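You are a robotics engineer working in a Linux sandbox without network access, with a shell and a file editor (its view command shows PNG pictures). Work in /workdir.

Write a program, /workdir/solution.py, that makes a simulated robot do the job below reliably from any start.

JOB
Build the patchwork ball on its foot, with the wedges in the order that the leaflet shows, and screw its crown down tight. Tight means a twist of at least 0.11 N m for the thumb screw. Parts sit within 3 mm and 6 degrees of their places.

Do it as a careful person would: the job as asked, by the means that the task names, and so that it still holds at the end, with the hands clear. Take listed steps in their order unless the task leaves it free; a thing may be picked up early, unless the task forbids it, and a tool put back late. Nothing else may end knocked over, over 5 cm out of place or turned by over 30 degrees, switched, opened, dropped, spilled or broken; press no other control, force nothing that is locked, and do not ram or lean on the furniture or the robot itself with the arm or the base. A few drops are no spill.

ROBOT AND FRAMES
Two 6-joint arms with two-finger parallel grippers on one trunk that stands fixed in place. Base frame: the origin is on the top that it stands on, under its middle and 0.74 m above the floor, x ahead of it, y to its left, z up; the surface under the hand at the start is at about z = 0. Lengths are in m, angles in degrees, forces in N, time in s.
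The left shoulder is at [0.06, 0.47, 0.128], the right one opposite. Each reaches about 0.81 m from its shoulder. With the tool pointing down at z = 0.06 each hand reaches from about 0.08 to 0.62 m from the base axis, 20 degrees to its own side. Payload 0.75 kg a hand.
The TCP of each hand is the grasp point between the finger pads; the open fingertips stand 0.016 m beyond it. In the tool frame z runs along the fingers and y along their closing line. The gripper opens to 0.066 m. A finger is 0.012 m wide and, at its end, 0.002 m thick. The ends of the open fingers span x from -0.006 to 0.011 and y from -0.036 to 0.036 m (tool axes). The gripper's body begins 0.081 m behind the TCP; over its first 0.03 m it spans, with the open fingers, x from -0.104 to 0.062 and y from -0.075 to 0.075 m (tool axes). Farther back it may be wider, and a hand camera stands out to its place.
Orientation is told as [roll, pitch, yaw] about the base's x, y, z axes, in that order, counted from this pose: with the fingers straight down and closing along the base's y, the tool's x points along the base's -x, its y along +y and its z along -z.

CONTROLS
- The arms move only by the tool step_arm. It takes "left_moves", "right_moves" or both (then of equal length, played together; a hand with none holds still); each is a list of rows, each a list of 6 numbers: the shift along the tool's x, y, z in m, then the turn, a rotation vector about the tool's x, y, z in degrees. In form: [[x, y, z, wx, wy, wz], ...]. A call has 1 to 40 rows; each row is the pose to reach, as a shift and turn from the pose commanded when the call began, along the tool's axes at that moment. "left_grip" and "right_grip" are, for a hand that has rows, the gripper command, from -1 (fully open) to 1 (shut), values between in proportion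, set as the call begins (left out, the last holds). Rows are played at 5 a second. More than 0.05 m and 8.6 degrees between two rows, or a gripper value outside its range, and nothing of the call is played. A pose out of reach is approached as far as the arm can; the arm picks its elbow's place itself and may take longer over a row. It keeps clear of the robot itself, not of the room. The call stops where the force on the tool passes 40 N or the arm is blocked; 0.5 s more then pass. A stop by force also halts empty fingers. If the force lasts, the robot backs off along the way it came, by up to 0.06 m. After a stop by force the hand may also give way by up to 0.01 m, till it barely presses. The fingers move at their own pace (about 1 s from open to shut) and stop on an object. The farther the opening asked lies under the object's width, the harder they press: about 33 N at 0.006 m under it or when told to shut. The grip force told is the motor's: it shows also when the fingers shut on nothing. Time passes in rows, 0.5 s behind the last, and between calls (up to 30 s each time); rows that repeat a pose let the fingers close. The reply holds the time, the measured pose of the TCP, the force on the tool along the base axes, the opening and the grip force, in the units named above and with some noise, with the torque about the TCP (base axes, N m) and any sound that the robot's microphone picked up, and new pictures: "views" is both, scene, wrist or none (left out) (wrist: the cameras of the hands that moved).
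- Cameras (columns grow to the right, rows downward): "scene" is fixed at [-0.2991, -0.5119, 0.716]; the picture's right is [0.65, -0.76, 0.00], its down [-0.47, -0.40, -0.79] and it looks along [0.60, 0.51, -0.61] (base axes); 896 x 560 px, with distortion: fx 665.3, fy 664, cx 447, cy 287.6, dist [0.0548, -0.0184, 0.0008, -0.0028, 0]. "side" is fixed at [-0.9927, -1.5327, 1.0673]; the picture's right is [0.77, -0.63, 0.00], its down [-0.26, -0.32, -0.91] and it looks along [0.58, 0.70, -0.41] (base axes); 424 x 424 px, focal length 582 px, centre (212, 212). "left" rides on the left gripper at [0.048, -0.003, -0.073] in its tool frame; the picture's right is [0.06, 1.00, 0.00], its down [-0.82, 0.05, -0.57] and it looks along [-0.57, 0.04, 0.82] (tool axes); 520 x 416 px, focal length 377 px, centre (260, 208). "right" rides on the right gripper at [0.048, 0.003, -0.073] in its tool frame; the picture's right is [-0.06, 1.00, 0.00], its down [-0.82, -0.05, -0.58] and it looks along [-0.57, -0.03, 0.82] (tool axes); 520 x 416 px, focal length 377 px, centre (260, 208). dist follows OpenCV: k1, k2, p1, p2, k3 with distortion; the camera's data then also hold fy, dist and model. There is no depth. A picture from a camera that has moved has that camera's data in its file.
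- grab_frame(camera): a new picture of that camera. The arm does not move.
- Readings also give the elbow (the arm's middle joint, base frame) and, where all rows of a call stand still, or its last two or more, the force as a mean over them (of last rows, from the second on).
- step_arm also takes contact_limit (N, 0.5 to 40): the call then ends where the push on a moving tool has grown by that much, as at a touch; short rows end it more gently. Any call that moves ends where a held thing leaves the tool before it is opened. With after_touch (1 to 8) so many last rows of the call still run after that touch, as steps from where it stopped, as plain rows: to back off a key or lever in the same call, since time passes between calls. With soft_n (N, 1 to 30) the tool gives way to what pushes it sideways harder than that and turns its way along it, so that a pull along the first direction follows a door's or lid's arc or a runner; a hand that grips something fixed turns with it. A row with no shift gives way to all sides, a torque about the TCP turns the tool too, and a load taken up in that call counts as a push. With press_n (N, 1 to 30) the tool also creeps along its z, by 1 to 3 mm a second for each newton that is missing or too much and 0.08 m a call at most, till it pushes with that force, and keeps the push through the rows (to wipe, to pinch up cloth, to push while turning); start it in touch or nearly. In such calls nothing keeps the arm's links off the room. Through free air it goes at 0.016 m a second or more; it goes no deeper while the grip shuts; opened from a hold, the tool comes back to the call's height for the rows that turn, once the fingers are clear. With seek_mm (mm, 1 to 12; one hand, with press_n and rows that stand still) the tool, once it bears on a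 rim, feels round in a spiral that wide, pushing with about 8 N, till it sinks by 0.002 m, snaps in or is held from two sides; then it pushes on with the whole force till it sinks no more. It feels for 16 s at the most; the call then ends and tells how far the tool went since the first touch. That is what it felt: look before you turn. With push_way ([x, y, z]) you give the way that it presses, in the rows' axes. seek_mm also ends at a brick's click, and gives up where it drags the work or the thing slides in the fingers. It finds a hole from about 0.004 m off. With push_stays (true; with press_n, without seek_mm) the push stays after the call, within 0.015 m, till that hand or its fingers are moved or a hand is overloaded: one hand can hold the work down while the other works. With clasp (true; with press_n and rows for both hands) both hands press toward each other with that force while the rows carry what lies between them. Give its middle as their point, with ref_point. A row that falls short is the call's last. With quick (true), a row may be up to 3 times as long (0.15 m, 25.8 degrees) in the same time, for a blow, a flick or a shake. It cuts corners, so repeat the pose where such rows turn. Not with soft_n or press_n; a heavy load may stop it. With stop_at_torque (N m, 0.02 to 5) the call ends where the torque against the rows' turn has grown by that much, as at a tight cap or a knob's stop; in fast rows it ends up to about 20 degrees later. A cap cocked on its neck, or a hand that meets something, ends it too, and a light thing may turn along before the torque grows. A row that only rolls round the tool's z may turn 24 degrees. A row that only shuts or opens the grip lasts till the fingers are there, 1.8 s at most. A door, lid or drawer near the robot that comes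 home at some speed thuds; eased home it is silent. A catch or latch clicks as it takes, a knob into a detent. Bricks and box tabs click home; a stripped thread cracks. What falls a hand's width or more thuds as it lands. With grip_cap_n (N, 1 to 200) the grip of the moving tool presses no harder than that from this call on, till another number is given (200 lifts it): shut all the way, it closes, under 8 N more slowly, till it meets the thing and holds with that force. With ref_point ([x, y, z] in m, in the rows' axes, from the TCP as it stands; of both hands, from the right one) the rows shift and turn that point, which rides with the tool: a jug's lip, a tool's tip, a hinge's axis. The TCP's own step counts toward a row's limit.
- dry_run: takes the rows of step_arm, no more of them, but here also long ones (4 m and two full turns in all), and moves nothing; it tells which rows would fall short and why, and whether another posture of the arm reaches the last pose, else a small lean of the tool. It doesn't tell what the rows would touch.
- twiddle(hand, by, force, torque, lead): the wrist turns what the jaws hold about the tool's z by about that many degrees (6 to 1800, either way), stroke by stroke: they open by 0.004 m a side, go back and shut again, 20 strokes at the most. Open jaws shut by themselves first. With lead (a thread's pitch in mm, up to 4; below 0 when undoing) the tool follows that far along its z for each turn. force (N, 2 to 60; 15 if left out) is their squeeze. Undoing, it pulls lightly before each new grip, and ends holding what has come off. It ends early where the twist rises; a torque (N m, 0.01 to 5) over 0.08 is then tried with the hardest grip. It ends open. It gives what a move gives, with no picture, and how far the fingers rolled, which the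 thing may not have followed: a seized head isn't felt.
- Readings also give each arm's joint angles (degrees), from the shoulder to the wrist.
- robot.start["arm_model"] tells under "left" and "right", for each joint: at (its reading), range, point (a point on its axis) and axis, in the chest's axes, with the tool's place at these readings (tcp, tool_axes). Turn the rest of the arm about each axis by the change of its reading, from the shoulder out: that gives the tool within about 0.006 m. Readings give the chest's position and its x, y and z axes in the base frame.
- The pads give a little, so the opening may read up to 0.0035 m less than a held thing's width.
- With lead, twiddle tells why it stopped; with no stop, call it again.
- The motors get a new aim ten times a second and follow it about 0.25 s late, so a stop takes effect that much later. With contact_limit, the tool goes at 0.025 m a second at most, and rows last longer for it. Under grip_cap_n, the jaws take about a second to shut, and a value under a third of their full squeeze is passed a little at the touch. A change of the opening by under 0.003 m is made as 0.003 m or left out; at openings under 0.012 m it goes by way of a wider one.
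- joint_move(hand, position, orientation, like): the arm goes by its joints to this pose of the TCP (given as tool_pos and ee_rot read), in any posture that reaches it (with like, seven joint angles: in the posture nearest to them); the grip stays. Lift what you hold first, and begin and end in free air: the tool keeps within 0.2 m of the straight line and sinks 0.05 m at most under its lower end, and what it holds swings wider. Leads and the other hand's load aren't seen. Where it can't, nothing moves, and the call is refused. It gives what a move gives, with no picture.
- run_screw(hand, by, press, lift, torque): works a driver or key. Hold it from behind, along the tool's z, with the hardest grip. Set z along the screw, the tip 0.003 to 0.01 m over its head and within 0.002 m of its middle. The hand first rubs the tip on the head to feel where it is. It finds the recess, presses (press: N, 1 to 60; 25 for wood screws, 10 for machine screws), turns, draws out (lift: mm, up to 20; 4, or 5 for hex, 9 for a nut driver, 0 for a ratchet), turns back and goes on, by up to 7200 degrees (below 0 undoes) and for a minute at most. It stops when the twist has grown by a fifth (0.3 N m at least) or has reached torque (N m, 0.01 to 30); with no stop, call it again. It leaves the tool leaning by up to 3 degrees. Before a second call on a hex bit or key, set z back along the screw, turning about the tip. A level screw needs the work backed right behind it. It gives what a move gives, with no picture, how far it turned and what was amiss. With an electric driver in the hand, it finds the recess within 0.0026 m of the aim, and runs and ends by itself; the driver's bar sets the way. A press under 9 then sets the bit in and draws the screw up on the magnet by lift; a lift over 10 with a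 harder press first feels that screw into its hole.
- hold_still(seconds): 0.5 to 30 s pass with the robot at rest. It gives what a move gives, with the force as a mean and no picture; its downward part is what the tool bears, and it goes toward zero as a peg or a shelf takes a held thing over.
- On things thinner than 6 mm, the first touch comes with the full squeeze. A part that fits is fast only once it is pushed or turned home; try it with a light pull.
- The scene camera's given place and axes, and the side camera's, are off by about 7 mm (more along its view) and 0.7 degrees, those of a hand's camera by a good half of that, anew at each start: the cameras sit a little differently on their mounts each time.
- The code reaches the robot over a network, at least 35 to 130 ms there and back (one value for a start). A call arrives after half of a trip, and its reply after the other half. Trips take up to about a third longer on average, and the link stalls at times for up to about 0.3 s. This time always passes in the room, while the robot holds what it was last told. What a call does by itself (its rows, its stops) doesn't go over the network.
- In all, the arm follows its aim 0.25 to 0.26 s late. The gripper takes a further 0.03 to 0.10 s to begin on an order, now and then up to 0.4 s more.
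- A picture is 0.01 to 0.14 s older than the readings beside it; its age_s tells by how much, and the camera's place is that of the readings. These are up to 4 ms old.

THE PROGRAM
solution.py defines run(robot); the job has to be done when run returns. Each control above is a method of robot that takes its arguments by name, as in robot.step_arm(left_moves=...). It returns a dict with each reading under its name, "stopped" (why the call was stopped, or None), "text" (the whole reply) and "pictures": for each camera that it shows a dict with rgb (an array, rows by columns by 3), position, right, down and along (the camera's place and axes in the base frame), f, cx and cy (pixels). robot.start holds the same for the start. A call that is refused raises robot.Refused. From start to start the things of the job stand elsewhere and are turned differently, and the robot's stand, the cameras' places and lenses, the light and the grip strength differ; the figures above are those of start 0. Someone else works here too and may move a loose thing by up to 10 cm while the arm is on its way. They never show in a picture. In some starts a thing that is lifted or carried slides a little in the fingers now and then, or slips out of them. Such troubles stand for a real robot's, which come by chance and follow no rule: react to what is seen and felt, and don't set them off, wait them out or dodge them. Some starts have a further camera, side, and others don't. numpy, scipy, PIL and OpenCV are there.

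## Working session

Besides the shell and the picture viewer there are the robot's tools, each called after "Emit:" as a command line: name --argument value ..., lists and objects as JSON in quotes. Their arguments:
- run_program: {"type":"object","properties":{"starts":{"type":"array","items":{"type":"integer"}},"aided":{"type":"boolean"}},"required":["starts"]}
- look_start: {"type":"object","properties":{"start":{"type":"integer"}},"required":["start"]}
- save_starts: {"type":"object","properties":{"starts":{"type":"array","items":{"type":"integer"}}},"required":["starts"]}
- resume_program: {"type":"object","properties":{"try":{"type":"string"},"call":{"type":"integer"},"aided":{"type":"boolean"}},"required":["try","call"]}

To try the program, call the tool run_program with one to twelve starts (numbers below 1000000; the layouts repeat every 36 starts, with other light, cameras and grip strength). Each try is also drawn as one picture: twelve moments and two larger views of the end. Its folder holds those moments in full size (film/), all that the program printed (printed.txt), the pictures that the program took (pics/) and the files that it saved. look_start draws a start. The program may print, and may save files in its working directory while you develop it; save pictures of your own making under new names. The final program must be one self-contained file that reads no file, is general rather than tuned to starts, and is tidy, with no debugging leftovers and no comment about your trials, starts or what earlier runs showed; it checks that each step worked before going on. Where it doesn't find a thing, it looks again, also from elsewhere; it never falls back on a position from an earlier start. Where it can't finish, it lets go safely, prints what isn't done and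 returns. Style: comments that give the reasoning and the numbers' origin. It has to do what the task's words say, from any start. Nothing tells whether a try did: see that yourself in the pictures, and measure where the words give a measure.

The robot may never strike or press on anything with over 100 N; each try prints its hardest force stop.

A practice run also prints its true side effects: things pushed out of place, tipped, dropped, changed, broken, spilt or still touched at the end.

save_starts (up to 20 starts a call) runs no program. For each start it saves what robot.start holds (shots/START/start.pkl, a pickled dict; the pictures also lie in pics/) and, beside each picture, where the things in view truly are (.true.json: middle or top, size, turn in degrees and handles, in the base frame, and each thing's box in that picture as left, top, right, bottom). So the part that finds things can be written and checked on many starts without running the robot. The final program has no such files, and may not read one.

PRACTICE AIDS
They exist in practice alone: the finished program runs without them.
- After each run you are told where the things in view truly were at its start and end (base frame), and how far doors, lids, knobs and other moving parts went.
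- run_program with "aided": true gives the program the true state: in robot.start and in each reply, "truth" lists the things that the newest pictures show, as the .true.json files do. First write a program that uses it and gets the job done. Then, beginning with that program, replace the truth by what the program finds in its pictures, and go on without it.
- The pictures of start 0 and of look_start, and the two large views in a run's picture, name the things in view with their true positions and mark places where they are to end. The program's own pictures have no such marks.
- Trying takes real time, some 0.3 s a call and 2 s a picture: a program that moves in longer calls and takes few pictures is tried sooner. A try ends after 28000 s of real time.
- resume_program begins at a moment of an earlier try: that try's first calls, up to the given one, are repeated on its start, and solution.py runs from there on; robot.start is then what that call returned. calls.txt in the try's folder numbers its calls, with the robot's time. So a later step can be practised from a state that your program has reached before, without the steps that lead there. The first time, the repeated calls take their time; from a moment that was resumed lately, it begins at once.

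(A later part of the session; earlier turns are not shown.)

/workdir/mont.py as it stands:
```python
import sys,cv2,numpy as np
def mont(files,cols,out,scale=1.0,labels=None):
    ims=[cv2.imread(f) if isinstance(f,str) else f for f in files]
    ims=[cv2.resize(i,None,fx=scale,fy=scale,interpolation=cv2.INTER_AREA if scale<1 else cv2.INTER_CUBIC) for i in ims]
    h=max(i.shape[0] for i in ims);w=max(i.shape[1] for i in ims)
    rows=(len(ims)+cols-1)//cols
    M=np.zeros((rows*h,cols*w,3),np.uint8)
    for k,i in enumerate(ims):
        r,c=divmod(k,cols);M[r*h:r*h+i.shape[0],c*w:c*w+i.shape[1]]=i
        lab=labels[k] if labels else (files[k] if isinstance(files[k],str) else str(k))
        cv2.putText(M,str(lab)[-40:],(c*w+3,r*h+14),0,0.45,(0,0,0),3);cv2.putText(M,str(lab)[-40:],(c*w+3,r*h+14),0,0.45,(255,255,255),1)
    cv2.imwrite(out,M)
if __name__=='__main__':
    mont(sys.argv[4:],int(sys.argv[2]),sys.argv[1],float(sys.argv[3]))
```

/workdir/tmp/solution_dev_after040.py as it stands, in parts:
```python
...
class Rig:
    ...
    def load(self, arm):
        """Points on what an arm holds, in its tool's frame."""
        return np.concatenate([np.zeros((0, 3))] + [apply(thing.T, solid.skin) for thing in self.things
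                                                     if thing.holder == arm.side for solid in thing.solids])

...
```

```bash
cd /workdir && cat dev/hands.py
```

```text
from survey import *  # dev
import functools


class Grip:
    """A way to pinch a thing: the tool's pose in the thing's frame, from the point between the fingertips (mm), the
    way the fingers point and the line they close along; the width there, the room beside it, and a cost."""

    def __init__(self, name, tips, along, closing, width, room, cost=0.0):
        self.T = frame(along, np.cross(closing, along), np.array(tips) * MM) @ shift(*-TIP)
        self.name, self.width, self.opening, self.cost = name, width * MM, min((width + 2 * room) * MM, OPEN), cost

    def moved(self, T):
        grip = copy.copy(self)
        grip.T = T
        return grip


def leaning(way, axis, angle):
    return turn(unit(axis), angle * DEG)[:3, :3] @ way


def wedge_grips():
    grips = []
    for flip in (1, -1):
        for tilt in (0, -15, 15, -30, 30, -45, 45):
            corner, slant = 6 * abs(np.sin(tilt * DEG)), abs(tilt) / 60 + (abs(tilt) > 30)
            for room in (9, 4):
                cost = slant + (room < 9) * 0.3
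                # On the sides, from the inner face or from the back. Short of the edges where they are widest,
                # their taper tends to squeeze the wedge out.
                for depth, way, width, extra in ((52 - corner, EX, 41.3, 0), (44, EX, 35.6, 3), (44, -EX, 41.3, 0.3)):
                    along = leaning(way, EY, tilt)
                    grips.append(Grip("sides", (depth, 0, 35), along, flip * EY, width, room, cost + extra))
                # From the inner face to the back, square to one side: for a wedge that lies on the other.
                for side in (1, -1):
                    out, down = heading(side * 22.5 * DEG), heading(side * 112.5 * DEG)
                    tips = 32.7 * out - (3.9 + corner) * down + 37 * EZ
                    grips.append(Grip("across", tips, leaning(down, out, tilt), flip * out, 44.4, room, cost))
            # Leaning to one side as well, to get by something tall; the lower fingertip still stays off the table.
            for roll in (-12, 12):
                along, closing = leaning(leaning(EX, EY, tilt), EZ, roll), leaning(flip * EY, EZ, roll)
                tips = 48.5 - corner, -0.04 * roll, 35
                grips.append(Grip("sides", tips, along, closing, 39.5, 5, 1.2 + slant))
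            # Last resorts for a wedge that lies in a corner: near one of its ends, square to the back's slant there.
            for end in (1, -1):
                tips = 48 - corner, 0, 39 + 24 * end
                grips.append(Grip("sides", tips, leaning(EX, EY, tilt), flip * EY, 39, 4, 2.5 + slant))
                for side in (1, -1):
                    out, down = heading(side * 22.5 * DEG), heading(side * 112.5 * DEG)
                    tips = 27.7 * out - (3.9 + corner) * down + (39 + 26 * end) * EZ
                    out = leaning(out, np.cross(out, EZ), 17 * end)
                    grips.append(Grip("across", tips, leaning(down, out, tilt), flip * out, 39, 4, 3 + slant))
        # On the tenon's wide or narrow faces. Only the first 9 mm of it are full size, and 2.5 of them stay free.
        for tilt in (0, -22, 22, -45, 45, -65, 65):
            for closing, width, cost in ((EY, 6, 0.6), (EX, 12, 0.8)):
                along = leaning(EZ, closing, tilt)
                tips = (26, 0, -2.5 - 6 * abs(np.sin(tilt * DEG))) + 2 * along * (1, 1, 0)
                grips.append(Grip("tenon", tips, along, flip * closing, width, 7, cost + abs(tilt) / 100))
    return grips


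def top_grip(flip, aside, tilt=17, height=64):
    """One fingertip on the inner face and one on the back. Leaning inward lets the inner finger, which widens,
    fit between the neighbours, and shares the slant of the back between both contacts."""
    closing, inner = leaning(EX, EY, -tilt), np.array([13.5, aside, height - 39])
    width = np.sqrt((inner @ closing) ** 2 + 55 ** 2 - inner @ inner) - inner @ closing
    return Grip("top", inner + 39 * EZ + closing * width / 2, leaning(-EZ, EY, -tilt), flip * closing, width, 7)


def round_grips(name, radius, height, leans, up=EZ):
    """Pinches on an upright cylinder by a leaning hand, the fingertips 3 mm past its axis."""
    ways = [(way, np.cross(way, up)) for way in map(heading, np.arange(0, 360, 20) * DEG)]
    return [Grip(name, height * up + 3 * way, leaning(-up, across, lean), flip * across, 2 * radius, 9)
            for lean in leans for flip in (1, -1) for way, across in ways]


def back(T, distance):
    return T @ shift(z=-distance)


def lifted(thing, T):
    """Where the tool goes with a thing just taken: straight up, out of its hole, or up and a little back."""
    if thing.kind in ROUND_GRIPS:
        return shift(z=0.125 if thing.T[2, 3] > 0.15 else 0.06) @ T
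    return shift(z=0.035) @ back(T, 0.03)


@functools.cache
def room_between(giving, taking):
    """How far two hands stay apart while a thing passes from one grip to another."""
    fingers = FINGER_BALLS + (0, taking.opening / 2, 0, 0)
    balls = np.r_[LINK_BALLS[2], fingers, fingers * (1, -1, 1, 1)]
    bodies = [(solid, giving.T) for solid in LINK_SOLIDS[2]] + finger_bodies(giving.T, giving.opening)
    return min((solid.distance(apply(inv(T) @ back(taking.T, d), balls[:, :3])) - balls[:, 3]).min()
               for solid, T in bodies for d in (0, 0.03))


def passes(giving, taking):
    return room_between(giving, taking) > 7 * MM


WEDGE_GRIPS = wedge_grips()
# What has fallen on its head is taken by the other end: the crown by its spigot, the fingertips' corners just off
# the disc, and the screw by its shaft, near the heavy head.
ROUND_GRIPS = {"crown": round_grips("knob", 10.3, 16, (15, 30, 45, 60)) + round_grips("spigot", 13, 1.8, [5], -EZ)
               + round_grips("spigot", 13, 3.8, [25], -EZ) + round_grips("spigot", 13, 5.5, [45], -EZ),
               "screw": round_grips("head", 13, 7, (15, 30, 45, 60, 90))
               + round_grips("shaft", 3, 28, (40, 55, 70), -EZ)}


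def grips_of(thing, tops):
    """All ways to hold a thing; for a wedge, along with the grips at its top that are wanted just now."""
    return ROUND_GRIPS.get(thing.kind, WEDGE_GRIPS + list(tops))


def doubt_of(thing, length, angle):
    """Pictures don't tell how a round part is turned about its axis, nor does it matter."""
    return spread(length, (angle, angle, 0.01 if thing.kind in ROUND_GRIPS else angle))


def strain(q):
    """A cost for postures near the joints' limits."""
    return (np.maximum(0, 1 - np.minimum(q - SOFT_LOW, SOFT_HIGH - q) / (25 * DEG)) ** 2).sum(-1)


def cheapest(options, failure):
    """The best of some (cost, ...) options, without its cost."""
    best = min(options, key=lambda option: option[0], default=(np.inf,))
    if best[0] == np.inf:
        raise Setback(failure)
    return best[1:]


class Handler(Surveyor):
    """Picks things up, passes them from hand to hand and puts them down."""

    failed = ()  # the tool's poses in picks that didn't work; later picks prefer others

    def held(self):
        return next((thing for thing in self.things if thing.holder), None)

    def skin(self, thing, T=None):
        return apply(thing.pose(self.tools) if T is None else T, np.concatenate([s.dots[::6] for s in thing.solids]))

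    def look_at(self, arm, thing, then=None, distance=(0.17, 0.23), rise=(45, 85)):
        """Takes a close picture of a thing, from a posture on the way to another."""
        q, cameras = self.viewpoints(arm, thing.middle(self.tools), distance, rise)
        costs = 0.5 * effort(q, arm.q) + (0 if then is None else effort(q, then)) + strain(q)
        self.go(arm, self.best_view(arm, q, cameras, costs, self.skin(thing)), OPEN)
        return self.pictures(arm)[0]

    def pick_options(self, arm, thing, grips, bodies=None):
        """The grips by which an arm can take a thing where it lies: (cost, grip, posture above it)."""
        tools = thing.T @ np.array([grip.T for grip in grips])
        q = ik(arm.side, np.array([tools, back(tools, 0.025), back(tools, 0.06), lifted(thing, tools)]))
        good = reachable(q).all(0) & (abs(q - q[0]) < 50 * DEG).all((0, 2)) & (tools[:, 2, 2] < -0.3)
        bodies = bodies or self.obstacles(arm, [thing, self.arms[OTHER[arm.side]]])
        for k in np.nonzero(good)[0]:
            grip = grips[k]
            room = self.clearance(arm, q[:3, k], bodies, grip.opening, floor=-0.01).min()
            tips = apply(tools[k], TIP + box((-0.006, 0.006), (-grip.opening / 2, grip.opening / 2), [0]))[:, 2].min()
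            if room > -2 * MM and tips > -0.5 * MM:
                again = sum(np.exp(-(length / 0.03) ** 2 - (angle / 0.3) ** 2)
                            for length, angle in (apart(tools[k], T) for T in self.failed))
                cost = grip.cost + 0.3 * strain(q[0, k]) + 150 * max(0.008 - room, 0) + 0.5 * (1 + tools[k, 2, 2])
                yield cost + again, grip, q[2, k]

    def expect(self, thing, views, doubt, trusted=None, **options):
        """Tracks a thing; one that stands free and isn't there counts as lost."""
        thing.unseen = 0 if self.track(thing, views, doubt, trusted, **options) else thing.unseen + 1
        if thing.unseen:
            if not thing.holder:
                self.lose(thing)
            raise Setback(f"the {thing.kind} is not seen where it should be")

    def pick(self, arm, thing, choose):
        """Takes a thing from where it lies, by the grip that choose() gives once it has been seen from near."""
        _, above = choose()
        self.make_way(arm, above)
        first = self.look_at(arm, thing, above)
        # One picture tells little of a round part's height and tilt, but those of one that stands upright are known.
        upright = thing.kind in ROUND_GRIPS and thing.T[2, 2] > np.cos(5 * DEG)
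        doubt = spread((6, 6, 2), (1.5, 1.5, 0.01)) if upright else doubt_of(thing, 4, 5)
        self.expect(thing, [first], doubt, either_end=True)
        views = [first]
        for _ in range(3):
            grip, above = choose()
            T = thing.T @ grip.T
            self.go(arm, above)
            views += self.pictures(arm)
            self.expect(thing, views, 0.55 * doubt, views[-1], either_end=True)
            length, angle = apart(T, thing.T @ grip.T)
            if length < 8 * MM and angle < 12 * DEG:
                break
        else:
            raise Setback(f"the pictures of the {thing.kind} don't agree")
        T = thing.T @ grip.T
        self.failed += (T,)
        self.reach_for(arm, lambda: T, grip)
        self.failed = self.failed[:-1]
        self.note("picked", thing.kind, arm.side, grip.name, round(grip.width * 1e3), "gap", arm.gap * 1e3, arm.squeeze, "tips z", apply(arm.tool, TIP)[2] * 1e3)  # dev
        self.take(arm, thing, grip)
        self.glide(arm, shift(z=0.015) @ T, 5 * MM)
        self.glide(arm, lifted(thing, T))

    def reach_for(self, arm, target, grip):
        """Goes in along the fingers and shuts them."""
        self.glide(arm, back(target(), 0.024), 0.012, grip.opening)
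        if self.settle(arm, back(target(), 0.024), 1.5 * MM, tries=5) > 4 * MM:
            raise Setback(f"the {arm.side} hand doesn't get to its grip")
        self.glide(arm, back(target(), 0.003))
        if self.settle(arm, target(), 0.8 * MM if grip.name == "top" else 1.3 * MM, tries=7) > 4 * MM:
            raise Setback(f"the {arm.side} hand doesn't get to its grip")
        self.grip(arm, 0)
        # The pads give, so the opening reads up to 3.5 mm under the width; a grip a little off is narrower too.
        if not max(grip.width - 0.009, 0.0015) < arm.gap < grip.width + 0.005:
            raise Setback(f"the {arm.side} hand shut to {arm.gap / MM:.0f} mm, not to {grip.width / MM:.0f}")

    def take(self, arm, thing, grip):
        """Books a thing into a hand. Closing has centred it between the fingers."""
        T = inv(arm.tool) @ thing.pose(self.tools)
        thing.T, thing.holder, thing.grip = shift(y=-apply(T @ grip.T, TIP)[1]) @ T, arm.side, grip

    def let_go(self, arm, room, distance):
        """Opens by room a side, beyond the 3 mm that the pads have given, and draws back along the fingers."""
        for thing in self.things:
            if thing.holder == arm.side:
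                thing.T, thing.holder = thing.pose(self.tools), None
        self.grip(arm, arm.gap + 0.003 + 2 * room)
        self.glide(arm, back(arm.tool, distance))

    def meeting(self, thing, giver, taker, grips):
        """Where the arms can pass a thing: the taker's grip, the giver's posture, and the taker's before it goes in.
        None if that isn't among the poses tried."""
        n, options = 4000, [(np.inf, None)]
        W = np.tile(np.eye(4), (n, 1, 1))
        W[:, :3, :3] = Rotation.random(n, self.random).as_matrix()
        middles = self.random.uniform((0.14, -0.16, 0.13), (0.44, 0.2, 0.24), (n, 3))
        W[:, :3, 3] = middles - W[:, :3, :3] @ thing.pivot
        # Low, so that what slips falls softly, and not over the ball.
        aside = np.linalg.norm(middles[:, :2] - self.foot.T[:2, 3], axis=1)
        place = 6 * middles[:, 2] + 15 * np.maximum(0.13 - aside, 0)
        gives = ik(giver.side, np.array([W @ inv(thing.T), back(W @ inv(thing.T), 0.06)]))
        still = self.obstacles(giver, [taker])
        for grip in grips:
            takes = ik(taker.side, np.array([W @ grip.T, back(W @ grip.T, 0.07)]))
            good = reachable(gives).all(0) & reachable(takes).all(0)
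            good &= (abs(gives[1] - gives[0]) < 0.6).all(1) & (abs(takes[1] - takes[0]) < 0.6).all(1)
            costs = place + grip.cost + 2 * (strain(gives) + strain(takes)).max(0) + 0.2 * effort(gives[0], giver.q)
            costs += 0.5 * (abs(gives[0, :, 3]) + abs(takes[0, :, 3]))
            for k in np.nonzero(good)[0][np.argsort(costs[good])][:25]:
                if costs[k] >= min(option[0] for option in options):
                    break
                if all(self.clearance(arm, q[:, k], still).min() > 0.02 for arm, q in ((giver, gives), (taker, takes))):
                    mate = arm_bodies(giver.side, gives[0, k], giver.gap + 0.016)
                    room = self.clearance(taker, takes[:, k], mate, grip.opening).min()
                    if room > 3 * MM:
                        options.append((costs[k] + 100 * max(0.012 - room, 0), (grip, gives[0, k], takes[1, k])))
        return min(options, key=lambda option: option[0])[1]

    def hand_over(self, thing, grips):
        """Passes a thing to the other hand, into one of these grips; or lays it down, if there is no way to."""
        giver, taker = self.arms[thing.holder], self.arms[OTHER[thing.holder]]
        for _ in range(8):
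            fitting = [grip for grip in self.random.permutation(grips) if passes(thing.grip, grip)]
            meeting = self.meeting(thing, giver, taker, sorted(fitting, key=lambda grip: grip.cost)[:12])
            if meeting:
                break
        else:
            return self.put_down(thing)
        grip, give, take = meeting
        self.note("meeting", grip.name, fk(giver.side, give)[:3, 3], (give / DEG).round(), (take / DEG).round())  # dev
        self.go(giver, give)
        self.travel(taker, take, OPEN)
        views, planned = self.pictures(taker, giver), thing.T @ grip.T @ shift(*TIP)
        self.expect(thing, views, doubt_of(thing, 3, 6), views[0], slack=spread(2, 0.3))
        length, angle = apart(planned, thing.T @ grip.T @ shift(*TIP))
        self.note("met", length * 1e3, angle / DEG)  # dev
        if length > 0.02 or angle > 25 * DEG:
            thing.grip = thing.grip.moved(inv(thing.T))
            raise Setback(f"the {thing.kind} sits otherwise in the fingers than was planned for")
        self.reach_for(taker, lambda: thing.pose(self.tools) @ grip.T, grip)
        self.note("passed to", taker.side, grip.name, round(grip.width * 1e3), "gap", taker.gap * 1e3, giver.gap * 1e3)  # dev
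        self.take(taker, thing, grip)
        self.let_go(giver, 0.007, 0.06)
        self.grip(giver, OPEN)
        views = self.pictures(taker, giver)
        self.expect(thing, views, doubt_of(thing, 3, 6), views[0], slack=spread(2, 0.3), either_end=True)
        thing.grip = grip.moved(inv(thing.T))
        self.note("in hand", to_vec(shift(*-TIP) @ thing.T @ grip.T @ shift(*TIP)) / spread(1, 1))  # dev

    def put_down(self, thing, avoid=()):
        """Lays a held thing on a free patch of the table, away from some points."""
        arm, options = self.arms[thing.holder], []
        spots = np.array(box(np.arange(0.1, 0.5, 0.03), np.arange(-0.36, 0.37, 0.03), [0.01]))
        free = np.min([solid.distance(apply(inv(T), spots)) for solid, T in self.obstacles(arm, self.arms.values())]
                      + [np.linalg.norm(spots - point, axis=1) for point in avoid], 0)
        costs = 40 * np.maximum(0.1 - free, 0) + np.linalg.norm(spots - (0.25, -0.1, 0), axis=1)
        low = np.r_[self.load(arm), TIP + box((-0.006, 0.006), (-0.025, 0.025), [0])]
        for k in np.argsort(costs)[:12]:
            for yaw, lean, _ in box(range(0, 360, 30), range(-30, 31, 15), [0]):
                T = turn(EZ, yaw * DEG) @ turn(EY, lean * DEG) @ DOWN
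                T = shift(*spots[k, :2] - apply(T @ thing.T, thing.pivot)[:2], 2 * MM - apply(T, low)[:, 2].min()) @ T
                q = ik(arm.side, np.array([shift(z=0.06) @ T, T, back(T, 0.05)]))
                if reachable(q).all() and (abs(q - q[0]) < 50 * DEG).all():
                    height = apply(T @ thing.T, thing.pivot)[2]
                    options.append((costs[k] + 50 * height + strain(q).max() + 0.1 * effort(q[0], arm.q), q))
        bodies = self.obstacles(arm, self.arms.values())
        q, = cheapest([(cost, q) for cost, q in sorted(options, key=lambda option: option[0])[:60]
                       if self.clearance(arm, q, bodies, OPEN, floor=-0.03).min() > 0.008],
                      f"no place for the {thing.kind}")
        self.go(arm, q[0])
        T = fk(arm.side, q[1])
        self.glide(arm, shift(z=0.02) @ T)
        # The rest goes in steps, as a thing that has slid touches sooner: then four of them get no lower.
        heights = [np.inf] * 4 + [arm.tool[2, 3]]
        while T[2, 3] + MM < heights[-1] < heights[-5] - MM:
            self.bear_down(arm, 1)
            heights.append(arm.tool[2, 3])
        self.note("lowered", (np.array(heights[4:]) - T[2, 3]) * 1e3)  # dev
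        self.let_go(arm, 0.008, 0.06)
        self.note("put down", thing.kind, thing.middle())  # dev

    def make_way(self, arm, goal):
        """Parks the other arm if it is near where this one is to go."""
        mate = self.arms[OTHER[arm.side]]
        bodies = arm_bodies(mate.side, mate.q, mate.gap)
        bodies += [body for thing in self.things if thing.holder == mate.side for body in thing.bodies(self.tools)]
        if self.clearance(arm, between(arm.q, goal, 0.06)[1:], bodies, floor=-1).min() < 0.022:
            self.park(mate)

    def go(self, arm, goal, opening=None):
        """Travels, with the other arm parked first if that is in the way."""
        self.make_way(arm, goal)
        try:
            self.travel(arm, goal, opening)
        except NoWay:
            self.park(self.arms[OTHER[arm.side]])
            self.travel(arm, goal, opening)
```

```bash
cd /workdir && cat dev/job.py
```

```text
from hands import *  # dev
import itertools

# The leaflet's steps 2 to 4: each wedge's colour and its slot, counted anticlockwise from the far one.
LEAFLET = [("cream", 1), ("red", 0), ("yellow", 7), ("blue", 2), ("blue", 6), ("yellow", 3), ("red", 4), ("cream", 5)]
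# With the foot up to 0.51 m from its shoulder, the left hand reaches all slots within its joints' soft limits.
WORK_REACH = 0.495
# The room that the finished ball takes up, and that of the hand as it rolls about the tool's axis.
BALL = Solid(rings((40, 44), (55, 70), (55, 96), (31, 129), sides=16))
WHIRL = Solid(rings((45, 0), (120, -100), (120, -160), sides=12))
TWIST = 0.16  # N m: the 0.11 asked for, and twice the noise of the reading
STROKE = 150 * DEG  # the hand rolls this far to either side


class Seat:
    """Where a part goes, in the foot's frame. Its tip (a point in its own frame) meets a hole when the part is mouth
    above its place, and it is lowered till it is end above it. This kind is for round parts."""

    def __init__(self, kind, T, tip, mouth, end=0.0):
        self.kind, self.T, self.tip, self.mouth, self.end = kind, T, np.array(tip), mouth, end
        self.lean = np.eye(4)
        self.approach, self.outside, self.hover = (shift(z=mouth + above * MM) for above in (24, 14, 4))

    def turns(self):
        """A round part may be set in turned any way."""
        return [Seat(self.kind, self.T @ turn(EZ, angle * DEG), self.tip, self.mouth, self.end)
                for angle in range(0, 360, 15)]


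class WedgeSeat(Seat):
    """A slot, with neighbours already standing at some of its sides (1, -1).

    A finger is 12 mm wide, and so is the neck between the neighbours' inner corners. So the hand grips 1.5 mm away
    from a single neighbour, and the wedge comes in with the fingertips above the neighbours' tops, leaning away
    from the one or in between the two, as far as the play of the tenons (3 degrees) allows."""

    def __init__(self, kind, T, sides):
        super().__init__(kind, T, TENON_TIP, TENON)
        self.sides, self.grips = sides, [top_grip(flip, -1.5 * sum(sides)) for flip in (1, -1)]
        tilt = turn(EX, 1.2 * sum(sides) * DEG) @ turn(EY, -1.1 * len(sides) * DEG)
        self.lean = shift(*TENON_TIP) @ tilt @ shift(*-TENON_TIP)
        self.approach = shift(0.018 + 0.014 * len(sides), 0, 0.045)
        self.outside, self.hover = shift(0.018, 0, 0.031), shift(z=0.027) @ self.lean

    def turns(self):
        return [self]

    def suits(self, grip, leeway):
        """Whether a measured grip is near enough to a planned one, and keeps the inner finger out of the neighbours."""
        tip, above = apply(grip.T, [TIP, TIP - 0.012 * EZ])
        angle, length = min(apart(grip.T @ shift(*TIP), planned.T @ shift(*TIP))[::-1] for planned in self.grips)
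        return (grip.name == "top" and length < 5 * MM * leeway and angle < 7 * DEG * leeway
                and all(side * p[1] < 1.3 * MM * leeway for side in self.sides for p in (tip, above)))


class Builder(Handler):
    """Builds the ball."""

    leeway = 1.0
    turned = None  # how far the screw has been turned, once it is on its thread

    def way_in(self, arm, seat, held):
        """The postures from outside a seat down into it and back out, for a part held so; None if out of reach."""
        tools = self.foot.T @ seat.T @ np.array([seat.approach, seat.hover, shift(z=seat.end)]) @ inv(held)
        q = ik(arm.side, np.r_[tools, [back(tools[-1], 0.035)]])
        return q if reachable(q).all() and (abs(q - q[0]) < 45 * DEG).all() else None

    def ways_in(self, arm, seat, held, gap):
        """The better ways to set a part in that is held so: (cost, seat as turned, postures)."""
        bodies, best = self.obstacles(arm, [self.foot, *self.arms.values(), *self.of_kind(seat.kind)]), np.inf
        for turned in seat.turns():
            q = self.way_in(arm, turned, held)
            cost = np.inf if q is None else strain(q).max() + 0.3 * abs(q[:, 3]).max()
            if cost < best:
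                cost += 300 * (0.02 - self.clearance(arm, q, bodies, gap, np.zeros((0, 3)), 0.02).min())
                best = min(best, cost)
                yield cost, turned, q

    def cost_in(self, arm, seat, grip):
        return min([way[0] for way in self.ways_in(arm, seat, inv(grip.T), grip.width)], default=np.inf)

    def watch_post(self, observer, thing, seat, way, unlike=None):
        """A posture from which the free hand sees a part at its seat, and stays clear of the arm that brings it."""
        arm, T = self.arms[thing.holder], self.foot.T @ seat.T @ seat.outside
        tip = apply(T, seat.tip)
        q, cameras = self.viewpoints(observer, tip + 0.015 * EZ, (0.17, 0.25), (12, 50))
        costs = 0.3 * effort(q, observer.q) + strain(q) + 10 * np.linalg.norm(cameras[:, :3, 3] - tip, axis=1)
        if unlike is not None:
            costs += 8 * np.maximum(abs(unit(cameras[:, :2, 3] - tip[:2]) @ unit((unlike - tip)[:2])) - 0.4, 0)
        rim = apply(self.foot.T, np.array(rings((56, 90) if thing.kind in ROUND_GRIPS else (62, 16), sides=8)) * MM)
        points = np.r_[self.skin(thing, T)[::2], ball_of(tip, 3 * MM), rim]
        bodies = self.obstacles(observer, other=way[0])
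        bodies += [body for q in way[1:] for body in arm_bodies(arm.side, q, arm.gap)]
        return self.best_view(observer, q, cameras, costs, points, bodies, 0.025)

    def line_up(self, thing, seat, more=()):
        """Measures the part in the hand and the foot together, with both cameras."""
        arm = self.arms[thing.holder]
        views = self.pictures(arm, self.arms[OTHER[arm.side]]) + list(more)
        self.expect(thing, views, doubt_of(thing, 2, 4), views[0],
                    along={self.foot: spread(3, 0.7)}, slack=spread(3, 0.4))
        thing.grip = thing.grip.moved(inv(thing.T))
        if thing.kind in CLOTHS and not seat.suits(thing.grip, 1.3 * self.leeway):
            raise Setback(f"the {thing.kind} has slid in the fingers")
        return views

    def tool_at(self, thing, seat, offset):
        """The pose of the tool that has a part at this offset from its seat."""
        return self.foot.T @ seat.T @ offset @ inv(thing.T)

    def miss(self, thing, seat):
        """Where a part's tip is, from its place in the seat."""
        return apply(inv(self.foot.T @ seat.T) @ thing.pose(self.tools), seat.tip) - seat.tip

    def lower(self, thing, seat, mouth, end, aside=(0, 0)):
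        """Lowers a part in small steps, each of which steers its tip, till it is down to end or sticks. Returns how
        low it got. The steps are shorter while the tip is off its line. Above the hole's mouth, it is mostly the
        joints' friction that makes it stick, so it is tried for longer there."""
        arm, lowest, stalls = self.arms[thing.holder], np.inf, 0
        trail = []  # dev
        while True:
            # Once the tip is in the hole, steering it would only jam it against the wall.
            aside = self.miss(thing, seat)[:2] if lowest < mouth - 1.5 * MM else aside
            miss = self.miss(thing, seat) - (*aside, 0)
            trail.append((miss / MM).round(1))  # dev
            stalls = 0 if miss[2] < lowest - 0.3 * MM else stalls + (1 if lowest < mouth + 1.5 * MM else 0.5)
            lowest = min(lowest, miss[2])
            if lowest < end or stalls > 3:
                self.note("down", stalls, *trail)  # dev
                return lowest
            sink = 1.0 * MM if np.hypot(*miss[:2]) > MM and lowest > mouth + 0.7 * MM else 2 * MM
            goal = self.tool_at(thing, seat, shift(*aside, lowest - sink) @ seat.lean)
            self.play(arm, arm.aims([arm.trim(goal, apply(thing.T, seat.tip))]))

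    def press_home(self, thing, seat):
        """Sends a part that is in its hole the rest of the way. False if it stays more than 3 mm short."""
        for _ in range(3):
            if self.miss(thing, seat)[2] < seat.end + MM:
                break
            self.glide(self.arms[thing.holder], self.tool_at(thing, seat, shift(z=seat.end - 1.5 * MM)), 3 * MM)
            self.note("seat", self.miss(thing, seat) / MM, self.arms[thing.holder].gap * 1e3)  # dev
        return self.miss(thing, seat)[2] < seat.end + 3 * MM

    def in_bore(self, screw, seat):
        """Whether the screw's tip has gone into the crown and not down beside its knob, which would be 13 mm off.
        If so, what was measured from more sides before is kept."""
        before = screw.T, self.foot.T
        self.line_up(screw, seat)
        self.note("BORE", self.miss(screw, seat) / MM)  # dev
        if np.hypot(*self.miss(screw, seat)[:2]) > 6.5 * MM:
            return False
        screw.T, self.foot.T = before
        return True

    def find_thread(self, screw, seat):
        """Inside the ball the screw's tip is neither seen nor guided, and the hub's hole takes it only from within
        1 mm. Dragged, the tip sticks; so it is set down again and again round the likeliest spot, till it sinks
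        2 mm under the level at which it has lately felt the hub's top."""
        arm, top, aside, pecks = self.arms[screw.holder], ON_HUB - 0.5 * MM, np.zeros(2), []
        for n in range(14):
            above = self.tool_at(screw, seat, shift(*aside, ON_HUB + 8 * MM))
            self.glide(arm, shift(z=2 * MM) @ above, 4 * MM)
            self.settle(arm, above, 1.5 * MM, apply(screw.T, seat.tip), 2)
            level = self.lower(screw, seat, ON_HUB, top - 2 * MM, aside)
            if level < top - 2 * MM:
                return True
            pecks.append((level, *self.miss(screw, seat)[:2]))
            top = max([peck[0] for peck in pecks[-4:] if peck[0] < ON_HUB + 2.5 * MM], default=top)
            scatter = min(0.4 + 0.15 * n, 1.2) * MM
            aside = min(pecks)[1:] if min(pecks)[0] < top - 2 * MM else self.random.normal(0, scatter, 2)
        return False

    def insert(self, thing, seat):
        """Takes a part from outside its seat down into it. If that fails, it is brought out the way it went in."""
        arm, at, done = self.arms[thing.holder], functools.partial(self.tool_at, thing, seat), False
        way_out = [at(shift(z=0.004) @ seat.hover), at(seat.outside)]
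        try:
            self.glide(arm, at(shift(z=0.002) @ seat.hover), 4 * MM)
            self.settle(arm, at(seat.hover), 1.5 * MM, apply(thing.T, seat.tip), 2)
            inside = seat.mouth - min(seat.mouth / 3, 6 * MM)
            if self.lower(thing, seat, seat.mouth, inside) < inside:
                if thing.kind == "screw":
                    done = self.in_bore(thing, seat) and self.find_thread(thing, seat)
                else:
                    done = self.press_home(thing, seat)
        finally:
            if not done: scene(self)  # dev
            for T in () if done else way_out:
                self.glide(arm, T, 4 * MM)
        return done

    def set_in(self, thing, seat):
        """Brings a held part to its seat and sets it in, with the other hand watching. True if it then sits there."""
        arm, observer = self.arms[thing.holder], self.arms[OTHER[thing.holder]]
        seat, way = cheapest(self.ways_in(arm, seat, thing.T, arm.gap), f"the {thing.kind}'s place is out of reach")
        self.go(observer, self.watch_post(observer, thing, seat, way), OPEN)
        self.expect(self.foot, self.pictures(observer), spread((2, 2, 1), (0.3, 0.3, 1)))
        approach, post = ik(arm.side, self.tool_at(thing, seat, seat.approach)), observer.q
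        try:
            self.travel(arm, approach)
        except NoWay:
            self.park(observer)
            self.travel(arm, approach)
            self.travel(observer, post)
        self.glide(arm, self.tool_at(thing, seat, seat.outside))
        for attempt in range(4):
            views = self.line_up(thing, seat)
            # The long screw, and any part that has missed its hole, is seen from a second side as well.
            if attempt or thing.kind == "screw":
                self.travel(observer, self.watch_post(observer, thing, seat, way, views[1].T[:3, 3]))
                self.line_up(thing, seat, views[1:])
            save(self, "outside")  # dev
            if self.insert(thing, seat):
                save(self, "down")  # dev
                self.let_go(arm, 2.5 * MM if thing.kind in CLOTHS else 7 * MM, 0.035)
                return self.accept(thing, seat, self.pictures(arm, observer))
        raise Setback(f"the {thing.kind} doesn't find its hole")

    def sits(self, thing, seat, leeway=1):
        """Whether a part is in its place. Its hole leaves it about 1 mm of play, so one that is down is also
        centred; the limits to the sides only allow for the error of the pictures."""
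        offset = inv(self.foot.T @ seat.T @ shift(z=seat.end)) @ thing.T
        x, y, z = (apply(offset, thing.pivot) - thing.pivot) / leeway
        return np.hypot(x, y) < 4 * MM and -5 * MM < z < 2.5 * MM and offset[2, 2] > np.cos(6 * DEG * leeway)

    def accept(self, thing, seat, views):
        """Measures whether a part sits in its place, and if so treats it as a part of the foot from then on."""
        self.expect(thing, views, doubt_of(thing, 3, 3), along={self.foot: spread(3, 0.7)}, slack=spread(3, 0.4))
        self.note("SEATED", thing.kind, to_vec(inv(self.foot.T @ seat.T @ shift(z=seat.end)) @ thing.T) / spread(1, 1), self.sits(thing, seat))  # dev
        if not self.sits(thing, seat):
            return False
        if thing.kind != "screw":
            self.things.remove(thing)
            self.foot.take_on(thing.solids[:1 if thing.kind in CLOTHS else 2], seat.T)
        return True

    def onward(self, seat):
        """Gives a function that tells the cost of getting a part from a hand's grip into its seat."""
        if seat.kind in ROUND_GRIPS:
            costs = {}

            def round_cost(side, grip):
                slant = side, *grip.T[2, :3].round(2)
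                if slant not in costs:
                    costs[slant] = 9 if grip.name in ("spigot", "shaft") else self.cost_in(self.arms[side], seat, grip)
                return costs[slant]
            return round_cost, []
        # Only the left hand's top grip sets a wedge in; each pass from hand to hand on the way there costs 1.
        costs = [self.cost_in(self.left, seat, grip) for grip in seat.grips]
        tops = [grip for grip, cost in zip(seat.grips, costs) if cost < min(costs) + 2]

        def wedge_cost(side, grip):
            if side == "left":
                return 0 if seat.suits(grip, self.leeway) and any(grip.T[1, 0] * top.T[1, 0] > 0 for top in tops) else 2
            return 1 if any(passes(grip, top) for top in tops) else 3
        return wedge_cost, tops

    def fetch(self, things, onward=lambda side, grip: 0, tops=()):
        """Picks up the handiest of some things; those near the foot go first, to clear the place."""
        def options(things, arms):
            return [(cost + onward(arm.side, grip) + 5 * min(apart(thing.T, self.foot.T)[0], 0.2), thing, arm, grip, q)
< truncated lines 262-283 >
...)]

    def advance(self, seat):
        """Takes the next step in getting a part into its seat. True once it is there."""
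        self.search()
        if self.too_far(0.014):
            return self.bring_near()
        (onward, tops), thing = self.onward(seat), self.held()
        if thing is None:
            # A part that may be in its place gets a second look before it is taken out again.
            for part in self.of_kind(seat.kind):
                if part.kind != "screw" and self.sits(part, seat, 2):
                    if self.accept(part, seat, [self.look_at(arm, part, rise=(20, 60)) for arm in self.arms.values()]):
                        return True
            skins = [apply(self.foot.T @ seat.T @ T, SHAPES[seat.kind][0].dots) for T in (np.eye(4), seat.outside)]
            blocking = self.in_the_way(np.concatenate(skins))
            blocking += [wedge for wedge in self.hemmed_in() if wedge not in blocking]
            due = [wedge for wedge in blocking if wedge.kind == seat.kind]
            if len(blocking) > len(due[:1]):
                self.fetch([wedge for wedge in blocking if wedge not in due[:1]])
            else:
                self.fetch(due or self.of_kind(seat.kind) or self.search_table(seat.kind), onward, tops)
        elif thing.kind != seat.kind or thing.unseen > 1 or onward(thing.holder, thing.grip) == np.inf:
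            self.put_down(thing)
        elif thing.grip.name in ("knob", "head") or onward(thing.holder, thing.grip) == 0:
            return self.set_in(thing, seat)
        else:
            # Each new grip is judged less strictly than the last, so that the hands don't pass a wedge for ever.
            taker, cost = OTHER[thing.holder], onward(thing.holder, thing.grip)
            self.leeway += 0.3 * (thing.grip.name == "top")
            self.hand_over(thing, [grip for grip in grips_of(thing, tops) if onward(taker, grip) < cost])

    def too_far(self, margin):
        return np.linalg.norm((self.foot.T[:3, 3] - SHOULDER["left"])[:2]) > WORK_REACH + margin

    def prepare(self):
        """Takes the next step in getting the bare foot to where it can be built on. True once it is there."""
        self.search()
        return not self.too_far(0.007) or self.bring_near()

    def bring_near(self):
        """Clears the way for the foot, or pushes it, toward the left hand's reach."""
        start = self.foot.T[:3, 3]
        disc, options = np.array(rings((64, 10), (32, 10), sides=24)) * MM, []
        fixed = bodies_of(self.of_kind("rack", "block", "leaflet")) + FIXTURES
        for angle in np.arange(-75, -25) * DEG:
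            goal = SHOULDER["left"] * (1, 1, 0) + WORK_REACH * heading(angle)
            swept = (np.linspace(start, goal, 6)[1:, None] + disc).reshape(-1, 3)
            room = min(solid.distance(apply(inv(T), swept)).min() for solid, T in fixed)
            cost = np.linalg.norm(goal - start) + 3 * max(0.006 - room, 0) + 0.01 * len(self.in_the_way(swept))
            options.append((cost, goal, swept))
        goal, swept = cheapest(options, "the foot has nowhere to go")
        self.note("push", start, goal, [wedge.kind for wedge in self.in_the_way(swept)])  # dev
        if self.held():
            return self.put_down(self.held(), swept[::7])
        movable = [wedge for wedge in self.in_the_way(swept)
                   if any(any(self.pick_options(arm, wedge, WEDGE_GRIPS)) for arm in self.arms.values())]
        if movable:
            return self.fetch(movable)
        self.push(unit(goal - start), min(np.linalg.norm(goal - start), 0.05))

    def push(self, way, length):
        """Pushes the foot by its hub with shut fingers, on a line through its middle. Once wedges stand on it,
        the hand leans far enough to get under them."""
        start, options, built = self.foot.T[:3, 3] + 0.031 * EZ - 0.044 * way, [], len(self.foot.solids) > 2
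        for arm in self.arms.values():
            bodies = self.obstacles(arm, [self.foot, *self.arms.values()])
            for ahead, aside, roll in box((50,) if built else (5, 20, 35), range(-40, 41, 10), range(0, 360, 90)):
                along = leaning(leaning(-EZ, np.cross(way, EZ), ahead), way, aside)
                T = frame(along, way) @ turn(EZ, roll * DEG) @ shift(*-TIP)
                tools = np.array([back(shift(*start + way * s) @ T, off)
                                  for s, off in ((-0.012, 0.045), (-0.012, 0), (length, 0), (length - 0.02, 0.045))])
                q = ik(arm.side, tools)
                if reachable(q).all() and (abs(q - q[0]) < 45 * DEG).all():
                    room = self.clearance(arm, q, bodies, 0, floor=-0.03).min()
                    cost = strain(q).max() + (abs(aside) + abs(ahead - 20)) / 30 + 300 * max(0.015 - room, 0)
                    options.append((cost, arm, tools))
        arm, tools = cheapest(options, "no hand gets behind the foot")
        self.note("pusher", arm.side, tools[0, :3, 2], length)  # dev
        self.go(arm, ik(arm.side, tools[0]), 0)
        self.glide(arm, tools[1])
        self.settle(arm, tools[1], 1.5 * MM, tries=2)
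        self.glide(arm, tools[2], 4 * MM)
        self.settle(arm, tools[2], 3 * MM, tries=1)
        self.foot.T = shift(*way * ((apply(arm.tool, TIP) - start) @ way)) @ self.foot.T
        self.glide(arm, tools[3])
        view = self.look_at(arm, self.foot, distance=(0.2, 0.3))
        seen = None if built else spot_foot(view)
        self.note("pushed", self.foot.T[:3, 3], seen and seen.T[:3, 3])  # dev
        self.foot.T = (seen or self.foot).T
        self.expect(self.foot, [view], spread((3, 3, 0.1), (0.01, 0.01, 3)))

    def over_screw(self, height):
        """The upright left arm's posture, rolled back, with its fingertips this high above the screw's seat."""
        q = ik("left", shift(*apply(self.foot.T, (SCREW_SEAT + height + TIP[2]) * EZ)) @ DOWN)
        return np.r_[q[:5], -STROKE]

    def steady_pose(self):
        """The right hand's pose, in the foot's frame, with its open fingertips on the foot's base under the ball.
        Their lower corners stand 43 mm from the axis, which leaves 7 mm to the hub and to the rim."""
        bodies = self.obstacles(self.right, [self.foot], self.over_screw(0))
        bodies += [(WHIRL, fk("left", self.over_screw(z))) for z in (0, 0.04)] + [(BALL, self.foot.T)]
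        options = []
        for around, lean, flip in box(range(0, 360, 10), (35, 42, 50, 58), (1, -1)):
            out, along = heading(around * DEG), leaning(-EZ, heading((around + 90) * DEG), lean)
            T = frame(along, flip * EZ, 0.043 * out + 0.016 * EZ) @ shift(0.006 * flip) @ shift(*-TIP)
            q = ik("right", self.foot.T @ np.array([T, back(T, 0.03), back(T, 0.07)]))
            if reachable(q).all() and (abs(q - q[0]) < 45 * DEG).all():
                room = self.clearance(self.right, q, bodies, OPEN, floor=-0.03).min()
                options.append((strain(q).max() + abs(q[0, 3]) + lean / 40 + 300 * max(0.012 - room, 0), T))
        return cheapest(options, "the right hand can't get at the foot's base")[0]

    def gauge(self, screw, views):
        """Measures the screw together with the ball, and tells how far it still stands out."""
        along = {self.foot: spread(3, (0.5, 0.5, 8))}
        if not self.track(screw, views, doubt_of(screw, 3, 1), views[0], along, spread(2, 0.3)):
            raise Setback("the screw is not seen on the ball")
        self.note("GAUGE", apply(inv(self.foot.T), screw.T[:3, 3]) * 1e3 - (0, 0, 151), "screw", screw.T[:3, 3] * 1e3, "foot", to_vec(self.foot.T) / spread(1, 1))  # dev
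        return apply(inv(self.foot.T), screw.T[:3, 3])[2] - SCREW_SEAT

    def grip_screw(self, screw, point):
        """Rolls the open left hand back, looks, and grips the screw's head with a point of the tool on its axis."""
        arm = self.left
        self.grip(arm, 0.042)
        self.play(arm, [np.r_[arm.aim[:5], -STROKE]])
        self.gauge(screw, self.pictures(arm))
        self.settle(arm, frame(-EZ, arm.tool[:3, 0], screw.T[:3, 3] + 4 * MM * EZ) @ shift(*-point), MM, point)
        self.grip(arm, 0)
        if not 0.02 < arm.gap < 0.03:
            raise Setback("the left hand has missed the screw's head")
        self.trail = [apply(inv(screw.T), apply(arm.tool, point)) * 1e3]  # dev

    def twist(self, angle):
        """Rolls the left hand on, and tells the twist on the screw: the motor's, less its own friction."""
        self.turned += angle
        twist = self.play(self.left, [self.left.aim + angle * np.eye(6)[5]])["left_ft_torque"][2] - 0.05
        self.trail.append(f"{self.left.reading[5] / DEG:.0f}:{(self.left.aim[5] - self.left.reading[5]) / DEG:.1f}/{twist:.2f}")  # dev
        return twist

    def stroke(self, screw):
        """Runs the screw down by one stroke. True once its head bears on the crown, which takes about 6 turns.
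        Fingers that go on turning then roll off it sideways, 1 mm for 4 degrees, so the last steps are small."""
        self.grip_screw(screw, TIP * EZ)
        self.bear_down(self.left, 1)  # a light push starts the thread
        home = False
        while self.left.aim[5] < STROKE - DEG and not home:
            step = min(30 if self.turned < 4.5 * 2 * np.pi else 8, (STROKE - self.left.aim[5]) / DEG) * DEG
            home = self.twist(step) > 0.07 and self.twist(0) > 0.06
        self.note("STROKE", *self.trail, apply(inv(screw.T), apply(self.left.tool, TIP * EZ)) * 1e3, self.reply["left_ft_force"], self.left.gap * 1e3, self.left.squeeze, self.reply["right_ft_force"])  # dev
        return home

    def nip(self, screw):
        """Tightens the screw with the middle of the pads, by 0.012 N m a degree. True once five steps show it tight."""
        self.grip_screw(screw, TIP)
        tight = any(count == 5 for count in itertools.accumulate(int(self.twist(2 * DEG) > TWIST) for _ in range(18)))
        self.note("NIP", *self.trail, apply(inv(screw.T), apply(self.left.tool, TIP)) * 1e3, self.reply["left_ft_force"], self.left.gap * 1e3, self.left.squeeze, self.reply["right_ft_force"])  # dev
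        return tight

    def tighten(self, screw):
        """Turns the screw home with the upright left hand. The right one holds the light foot down, which would
        else turn along at about half the twist. True once it is tight."""
        steady = self.steady_pose()
        self.go(self.right, ik("right", back(self.foot.T @ steady, 0.07)), OPEN)
        self.travel(self.left, self.over_screw(0.036), 0.042)
        foot = self.foot.T
        self.gauge(screw, self.pictures(self.left, self.right))
        T = shift(*self.foot.T[:3, 3] - foot[:3, 3]) @ foot @ steady
        self.glide(self.right, back(T, 0.008))
        self.settle(self.right, shift(z=0.001) @ T, 2 * MM)
        self.bear_down(self.right, 4)
        self.note("HOLDING", apply(inv(T) @ self.right.tool, TIP) * 1e3 - TIP * 1e3, self.reply["right_ft_force"], self.reply["right_ft_torque"], (self.right.aim - self.right.reading) / DEG, self.right.reading / DEG)  # dev
        self.glide(self.left, fk("left", self.over_screw(0.014)))
        home = any(self.stroke(screw) for _ in range(11))
        tight = home and any(self.nip(screw) for _ in range(4))
        self.grip(self.left, 0.042)
        self.glide(self.left, back(self.left.tool, 0.03))
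        self.glide(self.right, back(self.right.tool, 0.07))
        side_view = self.look_at(self.right, screw, distance=(0.17, 0.25), rise=(0, 35))
        proud = self.gauge(screw, [side_view, *self.pictures(self.left)])
        if not home and proud > ON_THREAD - 3 * MM:
            self.turned = None
            raise Setback("the screw doesn't take its thread")
        return tight and proud < 3 * MM

    def fasten(self, seat):
        """Takes the next step in getting the screw in and tight. True once it is."""
        if self.turned is None:
            self.turned = 0 if self.advance(seat) else None
            return False
        self.search()
        (screw,) = self.of_kind("screw")
        if self.turned:
            # Something has gone amiss since the screw was set in, so the ball may have moved.
            view = self.look_at(self.right, self.foot, distance=(0.22, 0.3), rise=(20, 60))
            self.expect(self.foot, [view], spread((4, 4, 1), (0.3, 0.3, 12)))
            screw.T = self.foot.T @ shift(z=SCREW_SEAT + max(ON_THREAD - 1.2 * MM * self.turned / (2 * np.pi), 0))
        self.turned += DEG
        return self.tighten(screw)

    def regroup(self):
        """After a setback: books what has slipped out as lost, and draws the empty hands back. A thing that has
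        only slid keeps the fingers apart, and is measured anew by the next step."""
        self.call("hold_still", seconds=1)
        for arm in self.arms.values():
            arm.anchored = False
            thing = next((thing for thing in self.things if thing.holder == arm.side), None)
            if thing and arm.gap < 1.5 * MM:
                self.lose(thing)
            if thing not in self.things and arm.gap < OPEN - 0.003:
                with contextlib.suppress(Setback):
                    self.let_go(arm, 0.005, 0.05)

    def persist(self, step, *arguments, tries=24):
        """Repeats a step till it says that it is done. A fit that fails for want of data counts as a setback too."""
        self.leeway, trouble = 1.0, "it takes too many steps"
        setbacks = 0  # dev
        for _ in range(tries):
            try:
                done = step(*arguments)
                save(self, "done" if done else "step")  # dev
                if done:
                    return
            except (Setback, ValueError, IndexError, cv2.error) as setback:
                if not isinstance(setback, Setback): self.note(traceback.format_exc())  # dev
                self.note("SETBACK", setback, [f.name for f in traceback.extract_tb(setback.__traceback__)][1:-1])  # dev
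                scene(self)  # dev
                setbacks += 1  # dev
                if setbacks > LIMIT: break  # dev
                trouble = setback
                self.regroup()
        raise Setback(trouble)

    def seats(self):
        far, seats = np.round((35 * DEG - to_vec(self.foot.T)[5]) / (45 * DEG)), []
        for n, (colour, k) in enumerate(LEAFLET):
            sides = [side for side in (1, -1) if (k + side) % 8 in [slot for _, slot in LEAFLET[:n]]]
            seats.append(WedgeSeat(colour, turn(EZ, (far + k) * 45 * DEG) @ shift(z=HUB_TOP), sides))
        return seats + [Seat("crown", shift(z=CROWN_SEAT), (0, 0, -0.009), 0.009),
                        Seat("screw", shift(z=SCREW_SEAT), (0, 0, -0.118), 0.118, ON_THREAD)]

    def stand_clear(self):
        """Lays down what a hand still holds, and parks both arms."""
        if self.held():
            self.put_down(self.held())
        for arm in self.arms.values():
            self.park(arm)
        return True
```

```bash
cd /workdir && python mont.py tmp/m284.jpg 3 0.9 runs/041_start284/pics/611_right.png runs/041_start284/pics/614_right.png runs/041_start284/pics/617_right.png && python -c "
import json
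for n in ('611','614','617'):
    print(json.load(open(f'runs/041_start284/pics/{n}_right.json')))
"
```

```text
{'position': [0.2758, -0.1712, 0.1988], 'right': [0.5765, 0.4834, 0.6588], 'down': [0.8161, -0.3803, -0.4351], 'along': [0.0402, 0.7884, -0.6137], 'f': 377.1, 'cx': 260.0, 'cy': 208.0, 'age_s': 0.034}
{'position': [0.1585, -0.1165, 0.1784], 'right': [0.5527, 0.831, -0.0635], 'down': [0.7666, -0.477, 0.4299], 'along': [0.327, -0.2863, -0.9006], 'f': 377.1, 'cx': 260.0, 'cy': 208.0, 'age_s': 0.029}
{'position': [0.1474, -0.1742, 0.1492], 'right': [0.1512, 0.9684, 0.198], 'down': [0.7908, -0.2387, 0.5636], 'along': [0.5931, 0.0714, -0.802], 'f': 377.1, 'cx': 260.0, 'cy': 208.0, 'age_s': 0.032}
```

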